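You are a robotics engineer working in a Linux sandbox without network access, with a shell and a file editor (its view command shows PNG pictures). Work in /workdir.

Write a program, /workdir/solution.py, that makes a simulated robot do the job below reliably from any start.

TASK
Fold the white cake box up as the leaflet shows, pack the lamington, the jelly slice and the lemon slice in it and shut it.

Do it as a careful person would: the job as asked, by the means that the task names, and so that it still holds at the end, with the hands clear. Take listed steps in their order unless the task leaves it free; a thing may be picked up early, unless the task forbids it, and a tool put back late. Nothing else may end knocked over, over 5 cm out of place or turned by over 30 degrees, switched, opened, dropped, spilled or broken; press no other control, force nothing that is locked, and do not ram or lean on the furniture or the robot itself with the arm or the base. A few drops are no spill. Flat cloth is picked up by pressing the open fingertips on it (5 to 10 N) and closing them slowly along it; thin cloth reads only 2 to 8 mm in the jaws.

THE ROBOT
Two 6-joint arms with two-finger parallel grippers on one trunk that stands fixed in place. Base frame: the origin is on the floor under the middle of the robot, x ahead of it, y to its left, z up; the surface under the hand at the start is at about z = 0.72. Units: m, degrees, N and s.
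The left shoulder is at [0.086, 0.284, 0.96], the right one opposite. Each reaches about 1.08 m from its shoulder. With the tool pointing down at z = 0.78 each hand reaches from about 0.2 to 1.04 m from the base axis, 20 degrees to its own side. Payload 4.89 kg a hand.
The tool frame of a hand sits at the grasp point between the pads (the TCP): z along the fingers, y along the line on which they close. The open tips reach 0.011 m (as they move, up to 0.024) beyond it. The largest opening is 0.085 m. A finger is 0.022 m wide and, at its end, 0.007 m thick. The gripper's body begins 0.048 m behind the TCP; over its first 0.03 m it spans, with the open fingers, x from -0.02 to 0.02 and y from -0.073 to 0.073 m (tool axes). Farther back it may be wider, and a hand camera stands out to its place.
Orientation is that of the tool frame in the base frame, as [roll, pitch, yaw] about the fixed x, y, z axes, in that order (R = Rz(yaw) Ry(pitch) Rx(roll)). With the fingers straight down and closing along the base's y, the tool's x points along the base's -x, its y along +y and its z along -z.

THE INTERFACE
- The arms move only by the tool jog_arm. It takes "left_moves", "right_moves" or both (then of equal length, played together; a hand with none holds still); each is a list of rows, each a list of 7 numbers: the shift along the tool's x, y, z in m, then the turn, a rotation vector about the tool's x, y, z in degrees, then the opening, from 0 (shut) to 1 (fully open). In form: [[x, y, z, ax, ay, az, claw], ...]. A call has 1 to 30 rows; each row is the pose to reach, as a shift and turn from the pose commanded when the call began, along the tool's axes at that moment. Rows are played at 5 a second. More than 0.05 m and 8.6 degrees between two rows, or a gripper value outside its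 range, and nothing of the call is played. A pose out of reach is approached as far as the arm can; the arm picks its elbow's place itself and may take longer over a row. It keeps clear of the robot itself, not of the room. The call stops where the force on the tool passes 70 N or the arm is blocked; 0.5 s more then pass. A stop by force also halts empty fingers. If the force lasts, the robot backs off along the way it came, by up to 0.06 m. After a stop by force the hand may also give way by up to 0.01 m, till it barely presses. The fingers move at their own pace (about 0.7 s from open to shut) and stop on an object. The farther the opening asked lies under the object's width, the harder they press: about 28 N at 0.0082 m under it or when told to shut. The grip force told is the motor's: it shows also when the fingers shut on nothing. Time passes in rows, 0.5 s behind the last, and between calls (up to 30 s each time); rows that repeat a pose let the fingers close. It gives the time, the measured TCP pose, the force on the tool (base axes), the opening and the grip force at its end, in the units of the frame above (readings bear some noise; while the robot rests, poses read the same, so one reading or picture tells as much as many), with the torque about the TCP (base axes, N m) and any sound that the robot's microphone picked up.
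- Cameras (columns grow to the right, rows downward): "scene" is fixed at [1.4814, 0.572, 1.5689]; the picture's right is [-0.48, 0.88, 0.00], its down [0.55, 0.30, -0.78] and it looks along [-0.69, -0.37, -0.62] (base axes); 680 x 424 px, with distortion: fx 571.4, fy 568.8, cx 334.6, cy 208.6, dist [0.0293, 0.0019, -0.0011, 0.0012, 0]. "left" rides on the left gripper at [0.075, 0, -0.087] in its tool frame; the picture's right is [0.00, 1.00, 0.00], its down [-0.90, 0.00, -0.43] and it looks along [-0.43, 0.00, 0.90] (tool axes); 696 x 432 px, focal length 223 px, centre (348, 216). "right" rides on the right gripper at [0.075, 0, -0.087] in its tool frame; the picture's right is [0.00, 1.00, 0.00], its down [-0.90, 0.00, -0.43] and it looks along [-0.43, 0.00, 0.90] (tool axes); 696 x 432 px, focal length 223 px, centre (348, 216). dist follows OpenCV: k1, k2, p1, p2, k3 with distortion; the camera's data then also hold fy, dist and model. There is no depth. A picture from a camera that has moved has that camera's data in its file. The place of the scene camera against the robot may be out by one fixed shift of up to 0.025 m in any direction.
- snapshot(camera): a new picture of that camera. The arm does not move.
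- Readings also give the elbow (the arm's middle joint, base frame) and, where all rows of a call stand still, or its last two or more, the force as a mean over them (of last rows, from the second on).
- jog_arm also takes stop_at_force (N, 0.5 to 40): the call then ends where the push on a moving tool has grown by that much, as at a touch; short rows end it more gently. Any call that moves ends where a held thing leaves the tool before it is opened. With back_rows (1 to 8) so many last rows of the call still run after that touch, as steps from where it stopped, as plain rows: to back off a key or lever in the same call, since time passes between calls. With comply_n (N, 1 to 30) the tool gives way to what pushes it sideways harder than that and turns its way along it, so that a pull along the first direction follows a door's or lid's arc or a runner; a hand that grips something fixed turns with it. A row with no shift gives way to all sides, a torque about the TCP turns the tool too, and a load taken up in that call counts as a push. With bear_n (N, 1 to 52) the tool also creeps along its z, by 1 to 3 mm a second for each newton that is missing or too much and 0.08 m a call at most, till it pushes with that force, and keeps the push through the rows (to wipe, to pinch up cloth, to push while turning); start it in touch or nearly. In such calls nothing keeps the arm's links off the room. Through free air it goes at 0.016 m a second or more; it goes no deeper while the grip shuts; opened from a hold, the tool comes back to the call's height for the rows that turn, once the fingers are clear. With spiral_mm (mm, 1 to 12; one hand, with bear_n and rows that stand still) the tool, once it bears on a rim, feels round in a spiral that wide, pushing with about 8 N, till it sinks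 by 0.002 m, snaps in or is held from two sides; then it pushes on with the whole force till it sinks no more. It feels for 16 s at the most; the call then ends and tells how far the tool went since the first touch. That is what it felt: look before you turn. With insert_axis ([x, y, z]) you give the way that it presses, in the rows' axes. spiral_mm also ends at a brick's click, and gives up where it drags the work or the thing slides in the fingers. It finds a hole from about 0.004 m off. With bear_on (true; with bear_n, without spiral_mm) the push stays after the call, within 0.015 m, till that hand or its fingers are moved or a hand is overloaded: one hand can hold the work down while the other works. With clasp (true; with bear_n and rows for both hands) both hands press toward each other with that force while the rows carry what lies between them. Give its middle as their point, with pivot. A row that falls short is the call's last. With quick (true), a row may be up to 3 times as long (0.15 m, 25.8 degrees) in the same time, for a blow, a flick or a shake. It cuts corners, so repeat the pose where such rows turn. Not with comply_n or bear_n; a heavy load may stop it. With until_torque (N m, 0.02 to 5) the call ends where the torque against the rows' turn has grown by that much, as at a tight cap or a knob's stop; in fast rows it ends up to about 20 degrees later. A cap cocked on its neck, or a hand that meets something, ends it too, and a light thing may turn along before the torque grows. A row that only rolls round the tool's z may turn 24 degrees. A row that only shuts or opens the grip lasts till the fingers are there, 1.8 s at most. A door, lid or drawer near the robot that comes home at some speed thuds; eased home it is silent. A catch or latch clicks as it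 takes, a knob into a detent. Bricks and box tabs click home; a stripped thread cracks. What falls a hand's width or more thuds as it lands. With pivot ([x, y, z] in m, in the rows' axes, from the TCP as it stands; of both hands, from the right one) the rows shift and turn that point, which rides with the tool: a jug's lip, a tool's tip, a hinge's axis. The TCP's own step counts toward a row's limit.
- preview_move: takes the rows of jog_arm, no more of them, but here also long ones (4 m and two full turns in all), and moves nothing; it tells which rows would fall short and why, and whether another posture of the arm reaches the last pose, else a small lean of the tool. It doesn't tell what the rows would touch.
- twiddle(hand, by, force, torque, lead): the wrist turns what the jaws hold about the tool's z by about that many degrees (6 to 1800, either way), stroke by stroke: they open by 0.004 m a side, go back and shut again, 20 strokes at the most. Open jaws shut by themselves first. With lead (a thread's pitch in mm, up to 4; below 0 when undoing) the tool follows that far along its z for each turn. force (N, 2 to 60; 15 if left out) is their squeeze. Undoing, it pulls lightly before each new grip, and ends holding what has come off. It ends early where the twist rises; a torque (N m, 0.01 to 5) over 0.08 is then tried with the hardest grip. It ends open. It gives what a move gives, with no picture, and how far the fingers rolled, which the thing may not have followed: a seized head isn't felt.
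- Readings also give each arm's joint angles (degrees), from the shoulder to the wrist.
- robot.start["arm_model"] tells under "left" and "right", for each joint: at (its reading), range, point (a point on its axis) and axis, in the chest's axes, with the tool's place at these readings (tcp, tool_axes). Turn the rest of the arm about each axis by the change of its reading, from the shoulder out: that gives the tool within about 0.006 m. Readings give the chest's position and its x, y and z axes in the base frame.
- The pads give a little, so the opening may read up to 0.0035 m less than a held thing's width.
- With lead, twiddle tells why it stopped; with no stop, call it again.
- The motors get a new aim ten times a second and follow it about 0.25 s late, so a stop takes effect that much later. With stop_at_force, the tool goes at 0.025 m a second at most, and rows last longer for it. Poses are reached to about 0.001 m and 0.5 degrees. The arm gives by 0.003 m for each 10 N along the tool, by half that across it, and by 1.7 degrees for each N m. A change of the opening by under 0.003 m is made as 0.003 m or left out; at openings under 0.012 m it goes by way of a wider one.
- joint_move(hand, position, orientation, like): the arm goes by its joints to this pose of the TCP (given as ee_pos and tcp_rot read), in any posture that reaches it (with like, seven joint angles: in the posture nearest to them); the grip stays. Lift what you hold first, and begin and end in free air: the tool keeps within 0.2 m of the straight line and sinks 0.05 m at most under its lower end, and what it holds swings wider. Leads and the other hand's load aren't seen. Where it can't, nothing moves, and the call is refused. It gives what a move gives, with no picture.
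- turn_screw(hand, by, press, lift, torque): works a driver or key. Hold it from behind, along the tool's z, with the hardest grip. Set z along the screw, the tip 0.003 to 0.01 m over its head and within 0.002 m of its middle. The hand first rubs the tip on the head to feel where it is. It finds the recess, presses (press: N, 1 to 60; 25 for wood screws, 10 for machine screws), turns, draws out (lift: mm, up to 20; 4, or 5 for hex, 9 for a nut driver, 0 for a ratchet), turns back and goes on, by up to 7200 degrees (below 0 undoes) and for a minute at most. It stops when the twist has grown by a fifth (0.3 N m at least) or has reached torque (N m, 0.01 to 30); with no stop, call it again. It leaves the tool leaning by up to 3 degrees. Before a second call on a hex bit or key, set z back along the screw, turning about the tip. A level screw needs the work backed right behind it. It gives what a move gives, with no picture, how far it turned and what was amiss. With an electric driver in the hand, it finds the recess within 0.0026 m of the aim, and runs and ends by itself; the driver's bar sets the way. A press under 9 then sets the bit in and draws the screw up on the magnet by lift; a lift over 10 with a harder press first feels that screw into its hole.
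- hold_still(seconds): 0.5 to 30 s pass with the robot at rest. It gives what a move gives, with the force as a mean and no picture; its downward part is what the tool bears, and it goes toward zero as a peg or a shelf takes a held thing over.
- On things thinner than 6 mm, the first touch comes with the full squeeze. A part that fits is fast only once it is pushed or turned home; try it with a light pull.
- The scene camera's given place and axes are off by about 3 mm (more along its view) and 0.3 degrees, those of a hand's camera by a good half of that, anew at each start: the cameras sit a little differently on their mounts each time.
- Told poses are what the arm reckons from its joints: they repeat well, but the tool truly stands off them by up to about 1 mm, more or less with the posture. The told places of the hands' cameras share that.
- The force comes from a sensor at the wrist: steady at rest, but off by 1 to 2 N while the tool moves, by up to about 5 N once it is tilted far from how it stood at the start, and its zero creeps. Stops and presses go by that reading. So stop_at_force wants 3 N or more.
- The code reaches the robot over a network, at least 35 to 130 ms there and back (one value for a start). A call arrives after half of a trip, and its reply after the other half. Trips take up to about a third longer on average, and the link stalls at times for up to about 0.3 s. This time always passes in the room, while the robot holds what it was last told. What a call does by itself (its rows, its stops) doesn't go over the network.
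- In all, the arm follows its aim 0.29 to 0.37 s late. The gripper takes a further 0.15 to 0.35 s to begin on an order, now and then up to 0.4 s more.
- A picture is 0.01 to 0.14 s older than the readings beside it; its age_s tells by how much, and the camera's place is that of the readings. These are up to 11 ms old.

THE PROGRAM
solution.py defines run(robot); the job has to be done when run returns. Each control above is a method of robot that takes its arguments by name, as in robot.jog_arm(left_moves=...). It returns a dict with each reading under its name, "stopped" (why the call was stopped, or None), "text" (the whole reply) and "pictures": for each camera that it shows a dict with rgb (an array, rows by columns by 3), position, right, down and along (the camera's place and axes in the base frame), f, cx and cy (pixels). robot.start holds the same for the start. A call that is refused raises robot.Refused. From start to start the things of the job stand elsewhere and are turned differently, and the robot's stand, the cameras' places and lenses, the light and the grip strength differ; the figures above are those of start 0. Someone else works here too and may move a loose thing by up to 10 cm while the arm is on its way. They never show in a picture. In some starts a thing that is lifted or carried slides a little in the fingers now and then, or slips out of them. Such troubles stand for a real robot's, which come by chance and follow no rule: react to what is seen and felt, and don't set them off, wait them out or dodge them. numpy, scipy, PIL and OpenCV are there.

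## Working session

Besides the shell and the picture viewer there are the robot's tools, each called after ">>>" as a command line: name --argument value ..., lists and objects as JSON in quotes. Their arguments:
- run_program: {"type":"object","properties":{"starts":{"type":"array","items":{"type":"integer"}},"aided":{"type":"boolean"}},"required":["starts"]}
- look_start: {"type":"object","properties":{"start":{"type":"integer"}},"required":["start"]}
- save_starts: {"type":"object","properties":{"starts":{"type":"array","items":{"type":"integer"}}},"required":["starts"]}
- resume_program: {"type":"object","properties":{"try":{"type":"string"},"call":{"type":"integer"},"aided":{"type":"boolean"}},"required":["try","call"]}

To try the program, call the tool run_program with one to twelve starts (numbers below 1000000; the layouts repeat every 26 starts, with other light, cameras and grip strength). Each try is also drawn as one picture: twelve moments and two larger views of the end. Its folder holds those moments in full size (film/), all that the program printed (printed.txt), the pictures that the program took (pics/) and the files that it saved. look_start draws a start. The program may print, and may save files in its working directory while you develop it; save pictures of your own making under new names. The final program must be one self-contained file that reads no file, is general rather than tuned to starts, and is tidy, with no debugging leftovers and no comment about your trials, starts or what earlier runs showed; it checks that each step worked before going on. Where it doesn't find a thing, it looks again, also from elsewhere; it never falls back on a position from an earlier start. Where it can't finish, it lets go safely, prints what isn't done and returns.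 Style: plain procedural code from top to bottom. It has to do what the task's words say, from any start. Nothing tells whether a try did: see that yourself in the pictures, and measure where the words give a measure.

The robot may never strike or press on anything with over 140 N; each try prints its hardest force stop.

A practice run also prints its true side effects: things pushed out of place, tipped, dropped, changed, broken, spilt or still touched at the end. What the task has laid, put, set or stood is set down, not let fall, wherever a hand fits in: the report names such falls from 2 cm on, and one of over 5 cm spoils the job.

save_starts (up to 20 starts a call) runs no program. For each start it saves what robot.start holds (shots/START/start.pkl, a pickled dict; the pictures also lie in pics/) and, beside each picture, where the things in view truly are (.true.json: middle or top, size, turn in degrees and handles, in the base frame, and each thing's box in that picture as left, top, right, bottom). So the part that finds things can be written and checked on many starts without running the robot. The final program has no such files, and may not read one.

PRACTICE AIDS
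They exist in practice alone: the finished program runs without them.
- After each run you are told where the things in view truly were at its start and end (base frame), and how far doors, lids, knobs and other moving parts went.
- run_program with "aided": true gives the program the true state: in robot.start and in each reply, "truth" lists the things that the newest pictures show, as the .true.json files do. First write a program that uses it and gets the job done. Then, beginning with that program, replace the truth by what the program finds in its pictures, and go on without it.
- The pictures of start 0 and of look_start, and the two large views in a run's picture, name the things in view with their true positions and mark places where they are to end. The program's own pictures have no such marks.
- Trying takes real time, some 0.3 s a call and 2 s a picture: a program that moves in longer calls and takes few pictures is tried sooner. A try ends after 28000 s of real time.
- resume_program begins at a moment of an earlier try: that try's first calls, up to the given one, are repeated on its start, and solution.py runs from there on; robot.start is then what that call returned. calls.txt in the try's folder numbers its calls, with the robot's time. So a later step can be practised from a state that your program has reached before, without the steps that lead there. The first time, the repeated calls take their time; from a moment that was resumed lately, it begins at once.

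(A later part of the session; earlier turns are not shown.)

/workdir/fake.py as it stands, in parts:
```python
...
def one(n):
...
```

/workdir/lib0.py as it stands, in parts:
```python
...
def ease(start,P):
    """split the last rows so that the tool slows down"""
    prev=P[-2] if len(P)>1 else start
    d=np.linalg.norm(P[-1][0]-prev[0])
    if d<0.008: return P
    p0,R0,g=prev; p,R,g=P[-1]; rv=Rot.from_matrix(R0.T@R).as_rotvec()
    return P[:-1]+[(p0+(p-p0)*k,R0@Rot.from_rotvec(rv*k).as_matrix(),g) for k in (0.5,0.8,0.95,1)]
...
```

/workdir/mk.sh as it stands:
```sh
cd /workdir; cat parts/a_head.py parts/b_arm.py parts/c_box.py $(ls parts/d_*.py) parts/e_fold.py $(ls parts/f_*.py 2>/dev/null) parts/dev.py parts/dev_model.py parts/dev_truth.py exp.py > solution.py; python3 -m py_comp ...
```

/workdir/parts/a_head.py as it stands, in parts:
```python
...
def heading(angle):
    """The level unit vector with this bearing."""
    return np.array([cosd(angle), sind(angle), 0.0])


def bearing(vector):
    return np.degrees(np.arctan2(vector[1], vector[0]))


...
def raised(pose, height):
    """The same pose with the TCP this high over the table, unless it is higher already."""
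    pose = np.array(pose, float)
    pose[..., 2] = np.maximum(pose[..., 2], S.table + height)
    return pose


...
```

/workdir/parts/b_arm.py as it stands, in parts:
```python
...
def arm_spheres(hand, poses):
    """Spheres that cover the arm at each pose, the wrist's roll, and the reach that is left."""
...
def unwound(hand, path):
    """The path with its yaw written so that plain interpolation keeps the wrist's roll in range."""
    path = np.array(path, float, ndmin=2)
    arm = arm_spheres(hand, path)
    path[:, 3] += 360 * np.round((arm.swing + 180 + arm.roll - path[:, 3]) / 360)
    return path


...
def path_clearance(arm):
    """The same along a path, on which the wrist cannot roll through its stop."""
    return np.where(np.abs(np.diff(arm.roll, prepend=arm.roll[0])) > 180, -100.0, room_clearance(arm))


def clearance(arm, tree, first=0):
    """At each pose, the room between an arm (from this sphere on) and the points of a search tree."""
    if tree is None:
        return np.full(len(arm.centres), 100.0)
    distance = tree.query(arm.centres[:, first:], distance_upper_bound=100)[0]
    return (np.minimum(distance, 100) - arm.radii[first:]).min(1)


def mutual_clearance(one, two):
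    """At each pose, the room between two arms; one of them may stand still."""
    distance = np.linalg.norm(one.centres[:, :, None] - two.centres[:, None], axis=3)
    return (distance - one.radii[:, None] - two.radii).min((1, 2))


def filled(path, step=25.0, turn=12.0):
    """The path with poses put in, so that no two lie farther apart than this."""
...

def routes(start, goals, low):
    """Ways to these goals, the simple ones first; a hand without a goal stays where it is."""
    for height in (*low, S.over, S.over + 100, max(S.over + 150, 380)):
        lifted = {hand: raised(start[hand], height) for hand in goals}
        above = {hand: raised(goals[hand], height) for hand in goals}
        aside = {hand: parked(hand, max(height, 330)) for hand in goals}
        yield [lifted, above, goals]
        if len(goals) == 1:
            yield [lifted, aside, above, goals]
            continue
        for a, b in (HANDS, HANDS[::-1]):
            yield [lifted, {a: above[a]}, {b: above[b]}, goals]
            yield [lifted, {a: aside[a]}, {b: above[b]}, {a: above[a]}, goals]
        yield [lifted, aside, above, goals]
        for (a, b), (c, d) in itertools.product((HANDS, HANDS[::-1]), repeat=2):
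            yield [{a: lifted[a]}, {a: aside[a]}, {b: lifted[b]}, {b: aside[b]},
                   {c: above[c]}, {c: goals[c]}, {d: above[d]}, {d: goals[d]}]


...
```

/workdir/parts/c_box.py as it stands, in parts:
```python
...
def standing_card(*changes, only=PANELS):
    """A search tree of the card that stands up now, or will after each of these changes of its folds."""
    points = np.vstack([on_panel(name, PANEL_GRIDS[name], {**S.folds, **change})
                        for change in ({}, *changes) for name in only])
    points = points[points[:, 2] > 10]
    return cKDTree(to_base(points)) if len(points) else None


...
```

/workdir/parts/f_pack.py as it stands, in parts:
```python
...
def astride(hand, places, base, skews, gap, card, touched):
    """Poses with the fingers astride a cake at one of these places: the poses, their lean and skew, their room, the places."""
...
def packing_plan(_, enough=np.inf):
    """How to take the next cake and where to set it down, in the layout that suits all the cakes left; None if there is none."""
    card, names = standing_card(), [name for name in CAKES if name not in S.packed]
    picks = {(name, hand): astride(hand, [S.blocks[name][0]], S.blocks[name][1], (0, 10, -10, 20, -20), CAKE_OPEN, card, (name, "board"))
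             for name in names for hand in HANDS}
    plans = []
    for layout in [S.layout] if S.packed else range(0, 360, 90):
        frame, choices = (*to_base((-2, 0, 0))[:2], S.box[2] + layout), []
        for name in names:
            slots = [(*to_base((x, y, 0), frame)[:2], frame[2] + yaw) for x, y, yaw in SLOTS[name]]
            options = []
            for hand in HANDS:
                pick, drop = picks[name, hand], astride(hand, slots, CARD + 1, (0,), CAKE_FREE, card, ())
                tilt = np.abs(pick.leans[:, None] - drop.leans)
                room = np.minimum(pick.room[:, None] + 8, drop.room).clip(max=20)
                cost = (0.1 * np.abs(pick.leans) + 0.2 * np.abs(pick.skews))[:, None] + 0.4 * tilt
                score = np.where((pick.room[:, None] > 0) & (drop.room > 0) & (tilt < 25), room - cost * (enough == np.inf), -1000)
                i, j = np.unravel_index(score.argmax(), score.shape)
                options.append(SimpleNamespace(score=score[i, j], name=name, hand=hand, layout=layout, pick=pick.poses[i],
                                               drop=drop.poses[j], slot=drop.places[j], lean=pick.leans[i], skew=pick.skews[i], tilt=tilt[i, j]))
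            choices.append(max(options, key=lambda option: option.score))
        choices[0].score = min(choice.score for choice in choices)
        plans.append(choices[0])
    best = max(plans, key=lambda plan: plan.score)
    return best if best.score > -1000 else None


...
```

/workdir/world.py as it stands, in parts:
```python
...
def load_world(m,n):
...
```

```bash
cd /workdir && cat > tmp/dbg.py <<'EOF'
import sys; sys.path.insert(0,'.')
import fake,lab,numpy as np
load=lab.load
def patched():
    m=load(); rd=m.route_dip; tr=m.travel
    def travel(goals,*a,**k):
        try: tr(goals,*a,**k)
        except m.Failed:
            S=m.S; start=dict(S.pose)
            for route in list(m.routes(start,{h:m.unwound(h,g)[0] for h,g in goals.items()},a))[:2]:
                now, poses = dict(start), {hand: [] for hand in m.HANDS}
                for leg in route:
                    goal = {**now, **leg}
                    count = 1 + max(len(m.filled([now[hand], goal[hand]],60,30)) for hand in m.HANDS)
                    for hand in m.HANDS: poses[hand] += list(np.linspace(now[hand], goal[hand], count))
                    now = goal
                arms=[m.arm_spheres(h,np.array(poses[h])) for h in m.HANDS]; card=m.standing_card()
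                print('start',start,'route',route,file=sys.stderr)
                print('mutual',m.mutual_clearance(*arms).round(),file=sys.stderr)
                for a in arms: print('room',m.path_clearance(a).round(),'\nspare',a.spare.round(),'\ncard',m.clearance(a,card).round(),file=sys.stderr)
            sys.exit()
    m.travel=travel; return m
lab.load=patched
fake.one(int(sys.argv[1]))
EOF
python3 tmp/dbg.py 0; python3 tmp/dbg.py 9
```

```text
start {'left': array([609.6,  90.2, 870. , 111. ,  -8.6,  22.4,   0.5]), 'right': array([ 520., -330., 1050.,  180.,    0.,    0.,    0.])} route [{'left': array([609.6,  90.2, 965.5, 111. ,  -8.6,  22.4,   0.5]), 'right': array([ 520., -330., 1050.,  180.,    0.,    0.,    0.])}, {'left': array([854. ,   6. , 965.5, 144. ,   0. ,   0. ,   0.6]), 'right': array([ 520., -330., 1050.,  180.,    0.,    0.,    0.])}, {'left': array([854. ,   6. , 858.4, 144. ,   0. ,   0. ,   0.6]), 'right': array([ 520., -330., 1050.,  180.,    0.,    0.,    0.])}]
mutual [361. 351. 343. 337. 337. 334. 330. 328. 332. 343. 343. 343. 336. 333. 333.]
room [ 38.  38.  38.  38.  38.  38.  38.  38.  38.  38. -14. -14.  -4.   4.  11.] 
spare [286. 294. 305. 317. 317. 266. 212. 157. 103.  48.  -6.  -6.   4.  12.  19.] 
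card [38. 38. 38. 38. 38. 38. 38. 38. 38. 38. 38. 38. 38. 38. 38.]
room [38. 38. 38. 38. 38. 38. 38. 38. 38. 38. 38. 38. 38. 38. 38.] 
spare [302. 302. 302. 302. 302. 302. 302. 302. 302. 302. 302. 302. 302. 302. 302.] 
card [38. 38. 38. 38. 38. 38. 38. 38. 38. 38. 38. 38. 38. 38. 38.]
start {'left': array([609.6,  90.2, 870. , 111. ,  -8.6,  22.4,   0.5]), 'right': array([ 520., -330., 1050.,  180.,    0.,    0.,    0.])} route [{'left': array([609.6,  90.2, 965.5, 111. ,  -8.6,  22.4,   0.5]), 'right': array([ 520., -330., 1050.,  180.,    0.,    0.,    0.])}, {'left': array([854. ,   6. , 965.5, 144. ,   0. ,   0. ,   0.6])}, {'right': array([ 520., -330., 1050.,  180.,    0.,    0.,    0.])}, {'left': array([854. ,   6. , 858.4, 144. ,   0. ,   0. ,   0.6]), 'right': array([ 520., -330., 1050.,  180.,    0.,    0.,    0.])}]
mutual [361. 351. 343. 337. 337. 334. 330. 328. 332. 343. 343. 343. 343. 343. 343. 336. 333. 333.]
room [ 38.  38.  38.  38.  38.  38.  38.  38.  38.  38. -14. -14. -14. -14. -14.  -4.   4.  11.] 
spare [286. 294. 305. 317. 317. 266. 212. 157. 103.  48.  -6.  -6.  -6.  -6.  -6.   4.  12.  19.] 
card [38. 38. 38. 38. 38. 38. 38. 38. 38. 38. 38. 38. 38. 38. 38. 38. 38. 38.]
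room [38. 38. 38. 38. 38. 38. 38. 38. 38. 38. 38. 38. 38. 38. 38. 38. 38. 38.] 
spare [302. 302. 302. 302. 302. 302. 302. 302. 302. 302. 302. 302. 302. 302. 302. 302. 302. 302.] 
card [38. 38. 38. 38. 38. 38. 38. 38. 38. 38. 38. 38. 38. 38. 38. 38. 38. 38.]
start {'left': array([ 602.2, -138.7,  965.5,  110. ,  -10.9,   30.1,    0. ]), 'right': array([ 675.4, -339.6,  965.5,  200. ,   -9. ,   24.8,    0.5])} route [{'left': array([ 602.2, -138.7,  965.5,  110. ,  -10.9,   30.1,    0. ]), 'right': array([ 675.4, -339.6,  965.5,  200. ,   -9. ,   24.8,    0.5])}, {'left': array([904. , 185. , 965.5, 114. ,   0. ,   0. ,   0.6]), 'right': array([ 520. , -330. , 1050. ,  180. ,    0. ,    0. ,    0.5])}, {'left': array([904. , 185. , 858.4, 114. ,   0. ,   0. ,   0.6]), 'right': array([ 520. , -330. , 1050. ,  180. ,    0. ,    0. ,    0.5])}]
mutual [ 81.  81.  81.  81. 117. 159. 204. 255. 307. 359. 412. 431. 435. 435. 435. 435. 435.]
room [38. 38. 38. 38. 38. 38. 38. 38. 38. 38. 38. 35.  4.  4. 15. 23. 31.] 
spare [233. 233. 233. 233. 218. 199. 178. 154. 128. 101.  73.  43.  12.  12.  23.  31.  39.] 
card [38. 38. 38. 38. 38. 38. 38. 38. 38. 38. 38. 38. 38. 38. 38. 38. 38.]
room [38. 38. 38. 38. 38. 38. 38. 38. 38. 38. 38. 38. 38. 38. 38. 38. 38.] 
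spare [282. 282. 282. 282. 290. 298. 305. 312. 318. 314. 309. 305. 302. 302. 302. 302. 302.] 
card [38. 38. 38. 38. 38. 38. 38. 38. 38. 38. 38. 38. 38. 38. 38. 38. 38.]
start {'left': array([ 602.2, -138.7,  965.5,  110. ,  -10.9,   30.1,    0. ]), 'right': array([ 675.4, -339.6,  965.5,  200. ,   -9. ,   24.8,    0.5])} route [{'left': array([ 602.2, -138.7,  965.5,  110. ,  -10.9,   30.1,    0. ]), 'right': array([ 675.4, -339.6,  965.5,  200. ,   -9. ,   24.8,    0.5])}, {'left': array([904. , 185. , 965.5, 114. ,   0. ,   0. ,   0.6])}, {'right': array([ 520. , -330. , 1050. ,  180. ,    0. ,    0. ,    0.5])}, {'left': array([904. , 185. , 858.4, 114. ,   0. ,   0. ,   0.6]), 'right': array([ 520. , -330. , 1050. ,  180. ,    0. ,    0. ,    0.5])}]
mutual [ 81.  81.  81.  81. 102. 128. 161. 199. 238. 280. 312. 338. 367. 367. 399. 423. 436. 435. 435. 435. 435. 435.]
room [38. 38. 38. 38. 38. 38. 38. 38. 38. 38. 38. 35.  4.  4.  4.  4.  4.  4.  4. 15. 23. 31.] 
spare [233. 233. 233. 233. 218. 199. 178. 154. 128. 101.  73.  43.  12.  12.  12.  12.  12.  12.  12.  23.  31.  39.] 
card [38. 38. 38. 38. 38. 38. 38. 38. 38. 38. 38. 38. 38. 38. 38. 38. 38. 38. 38. 38. 38. 38.]
room [38. 38. 38. 38. 38. 38. 38. 38. 38. 38. 38. 38. 38. 38. 38. 38. 38. 38. 38. 38. 38. 38.] 
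spare [282. 282. 282. 282. 282. 282. 282. 282. 282. 282. 282. 282. 282. 282. 300. 315. 311. 302. 302. 302. 302. 302.] 
card [38. 38. 38. 38. 38. 38. 38. 38. 38. 38. 38. 38. 38. 38. 38. 38. 38. 38. 38. 38. 38. 38.]
```

```bash
cd /workdir && python3 - <<'EOF'
s=open('parts/b_arm.py').read()
s=s.replace('''def routes(start, goals, low):''','''def overhead(hand, pose, height):
    """The pose raised to this height, and drawn toward the shoulder where it would be out of reach up there."""
    pose = raised(pose, height)
    short = 30 - arm_spheres(hand, pose).spare[0]
    if short > 0 and pose[0] > 450:
        pose[:3] += 1.1 * short * heading(bearing(S.arm[hand].base - pose[:3]))
    return pose


def routes(start, goals, low):''')
s=s.replace("lifted = {hand: raised(start[hand], height) for hand in goals}","lifted = {hand: overhead(hand, start[hand], height) for hand in goals}").replace("above = {hand: raised(goals[hand], height) for hand in goals}","above = {hand: overhead(hand, goals[hand], height) for hand in goals}")
open('parts/b_arm.py','w').write(s)
s=open('parts/f_pack.py').read()
s=s.replace("""                room = np.minimum(pick.room[:, None] + 8, drop.room).clip(max=20)
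                cost = (0.1 * np.abs(pick.leans) + 0.2 * np.abs(pick.skews))[:, None] + 0.4 * tilt
                score = np.where((pick.room[:, None] > 0) & (drop.room > 0) & (tilt < 25), room - cost * (enough == np.inf), -1000)
""","""                ease = pick.room.clip(max=20) - 0.1 * np.abs(pick.leans) - 0.2 * np.abs(pick.skews)
                score = drop.room.clip(max=15) + (ease[:, None] - 0.4 * tilt if enough == np.inf else 0)
                score = np.where((pick.room[:, None] > 0) & (drop.room > 0) & (tilt < 25), score, -1000)
""")
open('parts/f_pack.py','w').write(s)
EOF
sh mk.sh; OMP_NUM_THREADS=1 timeout 570 python3 fake.py | uniq -f 1 | cut -c1-150
```

```text
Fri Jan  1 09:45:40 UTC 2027
== 0 calls 189 pics 58 sim 532 cpu 6
   403 lamington 25 left layout 90 lean -12 skew 0 tilt 0
   438 jelly slice 25 left layout 90 lean 12 skew 0 tilt 0
   465 lemon slice 30 left layout 90 lean 12 skew 0 tilt 0
== 1 calls 201 pics 60 sim 557 cpu 8
   366 better place back wall [637.  49. -32.] 3 of 3 6 (array([550.,   0., -17.]), 'left')
   418 lamington 14 left layout 180 lean -48 skew -10 tilt 15
   452 jelly slice 16 left layout 180 lean -41 skew 0 tilt 0
   482 lemon slice 25 right layout 180 lean -33 skew -10 tilt 0
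== 2 calls 216 pics 60 sim 639 cpu 10
   446 better place back wall [620.  78.  13.] 3 of 3 4 (array([550.,   0.,  13.]), 'left')
   507 lamington 25 left layout 0 lean 12 skew 0 tilt 0
   534 jelly slice 25 left layout 0 lean 12 skew 0 tilt 0
   564 lemon slice 31 left layout 0 lean 12 skew 0 tilt 0
== 3 calls 211 pics 60 sim 600 cpu 7
   451 lamington 8 right layout 180 lean 41 skew -10 tilt 8
   480 jelly slice 8 right layout 180 lean 41 skew 20 tilt 0
   509 lemon slice 16 left layout 180 lean 41 skew -20 tilt 17
   540 better place lid [667.   8. -43.] 1 of 1 3 (array([550.,   0., -58.]), 'left')
== 4 calls 201 pics 60 sim 573 cpu 7
   352 better place flap [721. 145. -74.] 4 of 4 7 (array([550.,   0., -89.]), 'left')
   439 lamington 24 left layout 180 lean -33 skew 0 tilt 0
   469 jelly slice 24 left layout 180 lean -12 skew 0 tilt 0
   500 lemon slice 31 left layout 180 lean 0 skew 0 tilt 0
== 5 calls 197 pics 58 sim 564 cpu 6
   428 lamington 25 left layout 90 lean 12 skew 0 tilt 0
   462 jelly slice 25 left layout 90 lean 12 skew 0 tilt 0
   492 lemon slice 30 right layout 90 lean -12 skew 0 tilt 0
== 6 calls 197 pics 60 sim 548 cpu 21
   57 better place right side [ 679. -128.    3.] 12 of 12 125 (array([580.,   0.,   3.]), 'left')
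   419 lamington 24 left layout 0 lean 0 skew 0 tilt 0
   446 jelly slice 24 left layout 0 lean 0 skew 0 tilt 0
   476 lemon slice 31 left layout 0 lean 12 skew 0 tilt 0
== 7 calls 210 pics 60 sim 604 cpu 10
   249 better place inner wall [747. 223. -27.] 7 of 7 20 (array([580.,  40.,  18.]), 'left')
   466 lamington 21 left layout 270 lean 24 skew 20 tilt 0
   492 jelly slice 21 left layout 270 lean -33 skew 0 tilt 0
   525 lemon slice 26 left layout 270 lean -41 skew 10 tilt 8
== 8 calls 199 pics 60 sim 587 cpu 8
   362 better place flap [685.  86. -85.] 4 of 4 7 (array([ 550.,    0., -100.]), 'left')
   447 lamington 24 left layout 180 lean -33 skew -10 tilt 0
   480 jelly slice 26 left layout 180 lean -12 skew 0 tilt 0
   513 lemon slice 31 left layout 180 lean 0 skew 0 tilt 0
== 9 calls 199 pics 60 sim 553 cpu 12
   123 better place right front ear [ 807. -166.   65.] 10 of 10 60 (array([ 610., -160.,  110.]), 'left')
   428 lamington 26 left layout 180 lean 0 skew 0 tilt 0
   455 jelly slice 26 left layout 180 lean 0 skew 0 tilt 0
   482 lemon slice 31 left layout 180 lean 0 skew 0 tilt 0
== 10 calls 205 pics 60 sim 586 cpu 29
   98 better place left front ear [744. -10. -73.] 11 of 11 143 (array([580.,   0., -13.]), 'left')
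   452 lamington 22 left layout 180 lean 33 skew 0 tilt 0
   480 jelly slice 24 right layout 180 lean -24 skew 0 tilt 0
   513 lemon slice 27 right layout 180 lean 24 skew -10 tilt 0
== 11 calls 207 pics 60 sim 588 cpu 8
   101 travel dip 5.0 3
   132 better place right front ear [ 766. -252.  104.] 10 of 10 11 (array([550.,   0., 104.]), 'left')
   456 lamington 25 left layout 180 lean 0 skew 0 tilt 0
   481 jelly slice 25 left layout 180 lean 0 skew 0 tilt 0
   512 lemon slice 31 left layout 180 lean 0 skew 0 tilt 0
== 12 calls 132 pics 45 sim 413 cpu 10
   33 travel dip 5.3 3
   70 travel dip 5.3 8
   387 better place right wing [630. 122.   8.] 5 of 5 8 (array([580.,  40.,  -7.]), 'left')
   405 travel dip 38.4 8
   right wing: no free way for the hands
   411 travel dip 38.4 8
   right wing: no free way for the hands
   411 travel dip 38.4 8
   right wing: no free way for the hands
   411 travel dip 38.4 8
   right wing: no free way for the hands
   Stopped: right wing did not come right. Not done: right wing, flap, back wall, cakes, lid.
== 13 calls 202 pics 60 sim 567 cpu 14
   97 better place left front ear [ 807. -226.   44.] 11 of 11 66 (array([670., -40., 104.]), 'left')
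   428 lamington 25 left layout 180 lean 24 skew 0 tilt 0
   457 jelly slice 26 left layout 180 lean 0 skew 0 tilt 0
   489 lemon slice 31 left layout 180 lean 0 skew 0 tilt 0
== 14 calls 210 pics 60 sim 614 cpu 11
   60 better place right side [680.  43. -13.] 12 of 12 33 (array([580.,  40.,   2.]), 'left')
   485 lamington 23 left layout 0 lean 24 skew 0 tilt 0
   512 jelly slice 23 left layout 0 lean 24 skew 0 tilt 0
   541 lemon slice 29 left layout 0 lean 24 skew 0 tilt 0
== 15 calls 216 pics 62 sim 615 cpu 19
   59 better place right side [ 834. -195.   65.] 6 of 12 152 (array([ 670., -200.,   50.]), 'left')
   305 better place left wing [ 670. -200.   50.] 6 of 6 7 (array([610., -40., 110.]), 'left')
   467 lamington 25 left layout 180 lean 0 skew 0 tilt 0
   502 jelly slice 25 left layout 180 lean 0 skew 0 tilt 0
   538 lemon slice 31 left layout 180 lean 0 skew 0 tilt 0
== 16 calls 213 pics 60 sim 604 cpu 7
   394 better place back wall [671.  44. -30.] 3 of 3 6 (array([550.,   0., -15.]), 'left')
   449 lamington 22 left layout 270 lean 0 skew 0 tilt 0
   483 jelly slice 22 left layout 270 lean -12 skew 0 tilt 0
   519 lemon slice 27 left layout 270 lean -33 skew 20 tilt 0
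== 18 calls 214 pics 64 sim 608 cpu 29
   58 better place right side [ 866. -181.   66.] 7 of 12 156 (array([ 700., -120.,  -54.]), 'right')
   328 better place right wing [ 700. -120.  -54.] 2 of 5 152 (array([ 790., -200.,  -54.]), 'left')
   409 better place back wall [ 790. -200.  -54.] 3 of 3 4 (array([610., -80., -84.]), 'left')
   468 lamington 25 left layout 90 lean 0 skew 0 tilt 0
   498 jelly slice 25 left layout 90 lean 0 skew 0 tilt 0
   533 lemon slice 31 left layout 90 lean 0 skew 0 tilt 0
== 19 calls 198 pics 60 sim 557 cpu 12
   95 better place left front ear [ 765. -241.   45.] 11 of 11 56 (array([640., -80., 105.]), 'left')
   428 lamington 25 left layout 180 lean 0 skew 0 tilt 0
   455 jelly slice 25 left layout 180 lean 0 skew 0 tilt 0
   489 lemon slice 31 left layout 180 lean 0 skew 0 tilt 0
== 20 calls 192 pics 58 sim 550 cpu 6
   420 lamington 25 left layout 180 lean 24 skew 0 tilt 0
   447 jelly slice 26 left layout 180 lean 12 skew 0 tilt 0
   476 lemon slice 31 right layout 180 lean 0 skew 0 tilt 0
== 21 calls 213 pics 60 sim 598 cpu 6
   441 lamington 25 left layout 180 lean 0 skew 0 tilt 0
   472 jelly slice 25 left layout 180 lean 0 skew 0 tilt 0
   503 lemon slice 31 left layout 180 lean 0 skew 0 tilt 0
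   538 better place lid [ 700. -149.   74.] 1 of 1 2 (array([550.,   0.,  74.]), 'left')
```

```bash
cd /workdir && ls parts && sh mk.sh && OMP_NUM_THREADS=1 timeout 500 python3 fake.py 22 23 24 25 | uniq -f 1 | cut -c1-150; sed -n '/better place/,$p' tmp/fake12.txt | head -8
```

```text
a_head.py
b_arm.py
c_box.py
d_eyes.py
d_things.py
d_view.py
dev.py
dev_model.py
dev_truth.py
e_fold.py
f_lid.py
f_pack.py
f_room.py
f_zmain.py
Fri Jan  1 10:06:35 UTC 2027
387 better place right wing [630. 122.   8.] 5 of 5 8 (array([580.,  40.,  -7.]), 'left')
405 right wing choice 5 left (90, 12) hold [-182.   40.   30.] 0.0 [32. -4.]
405 travel dip 38.4 8
right wing: no free way for the hands
411 right wing choice 5 left (90, 12) hold [-182.   40.   30.] 0.0 [32. -4.]
411 travel dip 38.4 8
right wing: no free way for the hands
411 right wing choice 5 left (90, 12) hold [-182.   40.   30.] 0.0 [32. -4.]
```

```bash
cd /workdir; ps aux | grep -c "fake.py"; OMP_NUM_THREADS=1 timeout -s INT 100 python3 -c "
import fake; print(fake.one(22))" 2>&1 | tail -20 | cut -c1-170
```

```text
1
    count = steps_with_room(name, place)
  File "/workdir/solution.py", line 1614, in steps_with_room
    choice = STEPS[later].plan(later, 8)
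  File "/workdir/solution.py", line 1473, in packing_plan
    pick, drop = picks[name, hand], astride(hand, slots, CARD + 1, (0,), CAKE_FREE, card, ())
                                    ~~~~~~~^^^^^^^^^^^^^^^^^^^^^^^^^^^^^^^^^^^^^^^^^^^^^^^^^^
  File "/workdir/solution.py", line 1456, in astride
    room = np.minimum(room_clearance(arm, touched), clearance(arm, card) + 12).reshape(-1, 2).min(1)
                      ~~~~~~~~~~~~~~^^^^^^^^^^^^^^
  File "/workdir/solution.py", line 222, in room_clearance
    return np.min(room + [clearance(arm, tree) for name, tree in S.obstacles.items() if name not in touched], 0)
                          ~~~~~~~~~^^^^^^^^^^^
  File "/workdir/solution.py", line 234, in clearance
    distance = tree.query(arm.centres[:, first:], distance_upper_bound=100)[0]
               ~~~~~~~~~~^^^^^^^^^^^^^^^^^^^^^^^^^^^^^^^^^^^^^^^^^^^^^^^^^^
  File "scipy/spatial/_ckdtree.pyx", line 829, in scipy.spatial._ckdtree.cKDTree.query
    def _reshape_dispatcher(a, /, shape=None, order=None, *, newshape=None,
    
KeyboardInterrupt
```

```bash
cd /workdir && cat > tmp/pick.py <<'EOF'
import sys; sys.path.insert(0,'.')
import lab,world,numpy as np,itertools
m=lab.load(); S=m.S
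for n in world.LAYOUTS:
    world.load_world(m,n); s=f'{n:2d}'; worst=99
    for name in m.CAKES:
        best=(-999,)
        for hand in m.HANDS:
            p=m.astride(hand,[S.blocks[name][0]],10,(0,10,-10,20,-20),54,None,(name,'board')); k=p.room.argmax()
            best=max(best,(p.room[k].round(),hand[0],p.leans[k],p.skews[k]))
        s+=f" | {name[:5]} {S.blocks[name][0].round()} {[x if isinstance(x,str) else int(x) for x in best]}"; worst=min(worst,best[0])
    if worst<15: print(s)
EOF
python3 tmp/pick.py
```

```text
 1 | lamin [1039.   31.  155.] [12, 'l', -48, -10] | jelly [1002.  -35.  148.] [12, 'l', -41, 0] | lemon [ 966. -100.  153.] [13, 'r', -33, -10]
 3 | lamin [1040.  -93.   11.] [12, 'r', 41, -10] | jelly [1031.  -19.    4.] [8, 'r', 48, 10] | lemon [1023.   56.    9.] [17, 'l', 41, -20]
 7 | lamin [968.  81. -37.] [20, 'l', 41, 20] | jelly [1017.  138.  -44.] [14, 'l', -33, -10] | lemon [1066.  195.  -39.] [14, 'l', -41, 0]
 8 | lamin [995. 187.  51.] [14, 'l', -24, -20] | jelly [940. 238.  44.] [17, 'l', -12, -20] | lemon [885. 290.  49.] [19, 'l', 33, 20]
16 | lamin [856. 181. -84.] [19, 'l', -48, 20] | jelly [930. 184. -91.] [15, 'l', -24, -20] | lemon [1005.  186.  -86.] [14, 'l', -33, 20]
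22 | lamin [ 981. -174.  169.] [16, 'r', -48, -20] | jelly [ 962. -246.  162.] [-3, 'r', -41, -20] | lemon [ 943. -319.  167.] [-11, 'r', 0, 0]
23 | lamin [ 969.   99. -165.] [16, 'l', 41, -20] | jelly [ 984.   26. -172.] [13, 'l', 41, 10] | lemon [ 999.  -48. -167.] [7, 'l', 48, -20]
24 | lamin [1022.   24.   -2.] [14, 'l', 41, -10] | jelly [1030.   99.   -9.] [16, 'l', -33, -20] | lemon [1037.  174.   -4.] [17, 'l', -48, -20]
25 | lamin [952.  93.  49.] [14, 'l', -24, -20] | jelly [899. 146.  42.] [17, 'l', 0, -20] | lemon [845. 199.  47.] [20, 'l', -48, 20]
```

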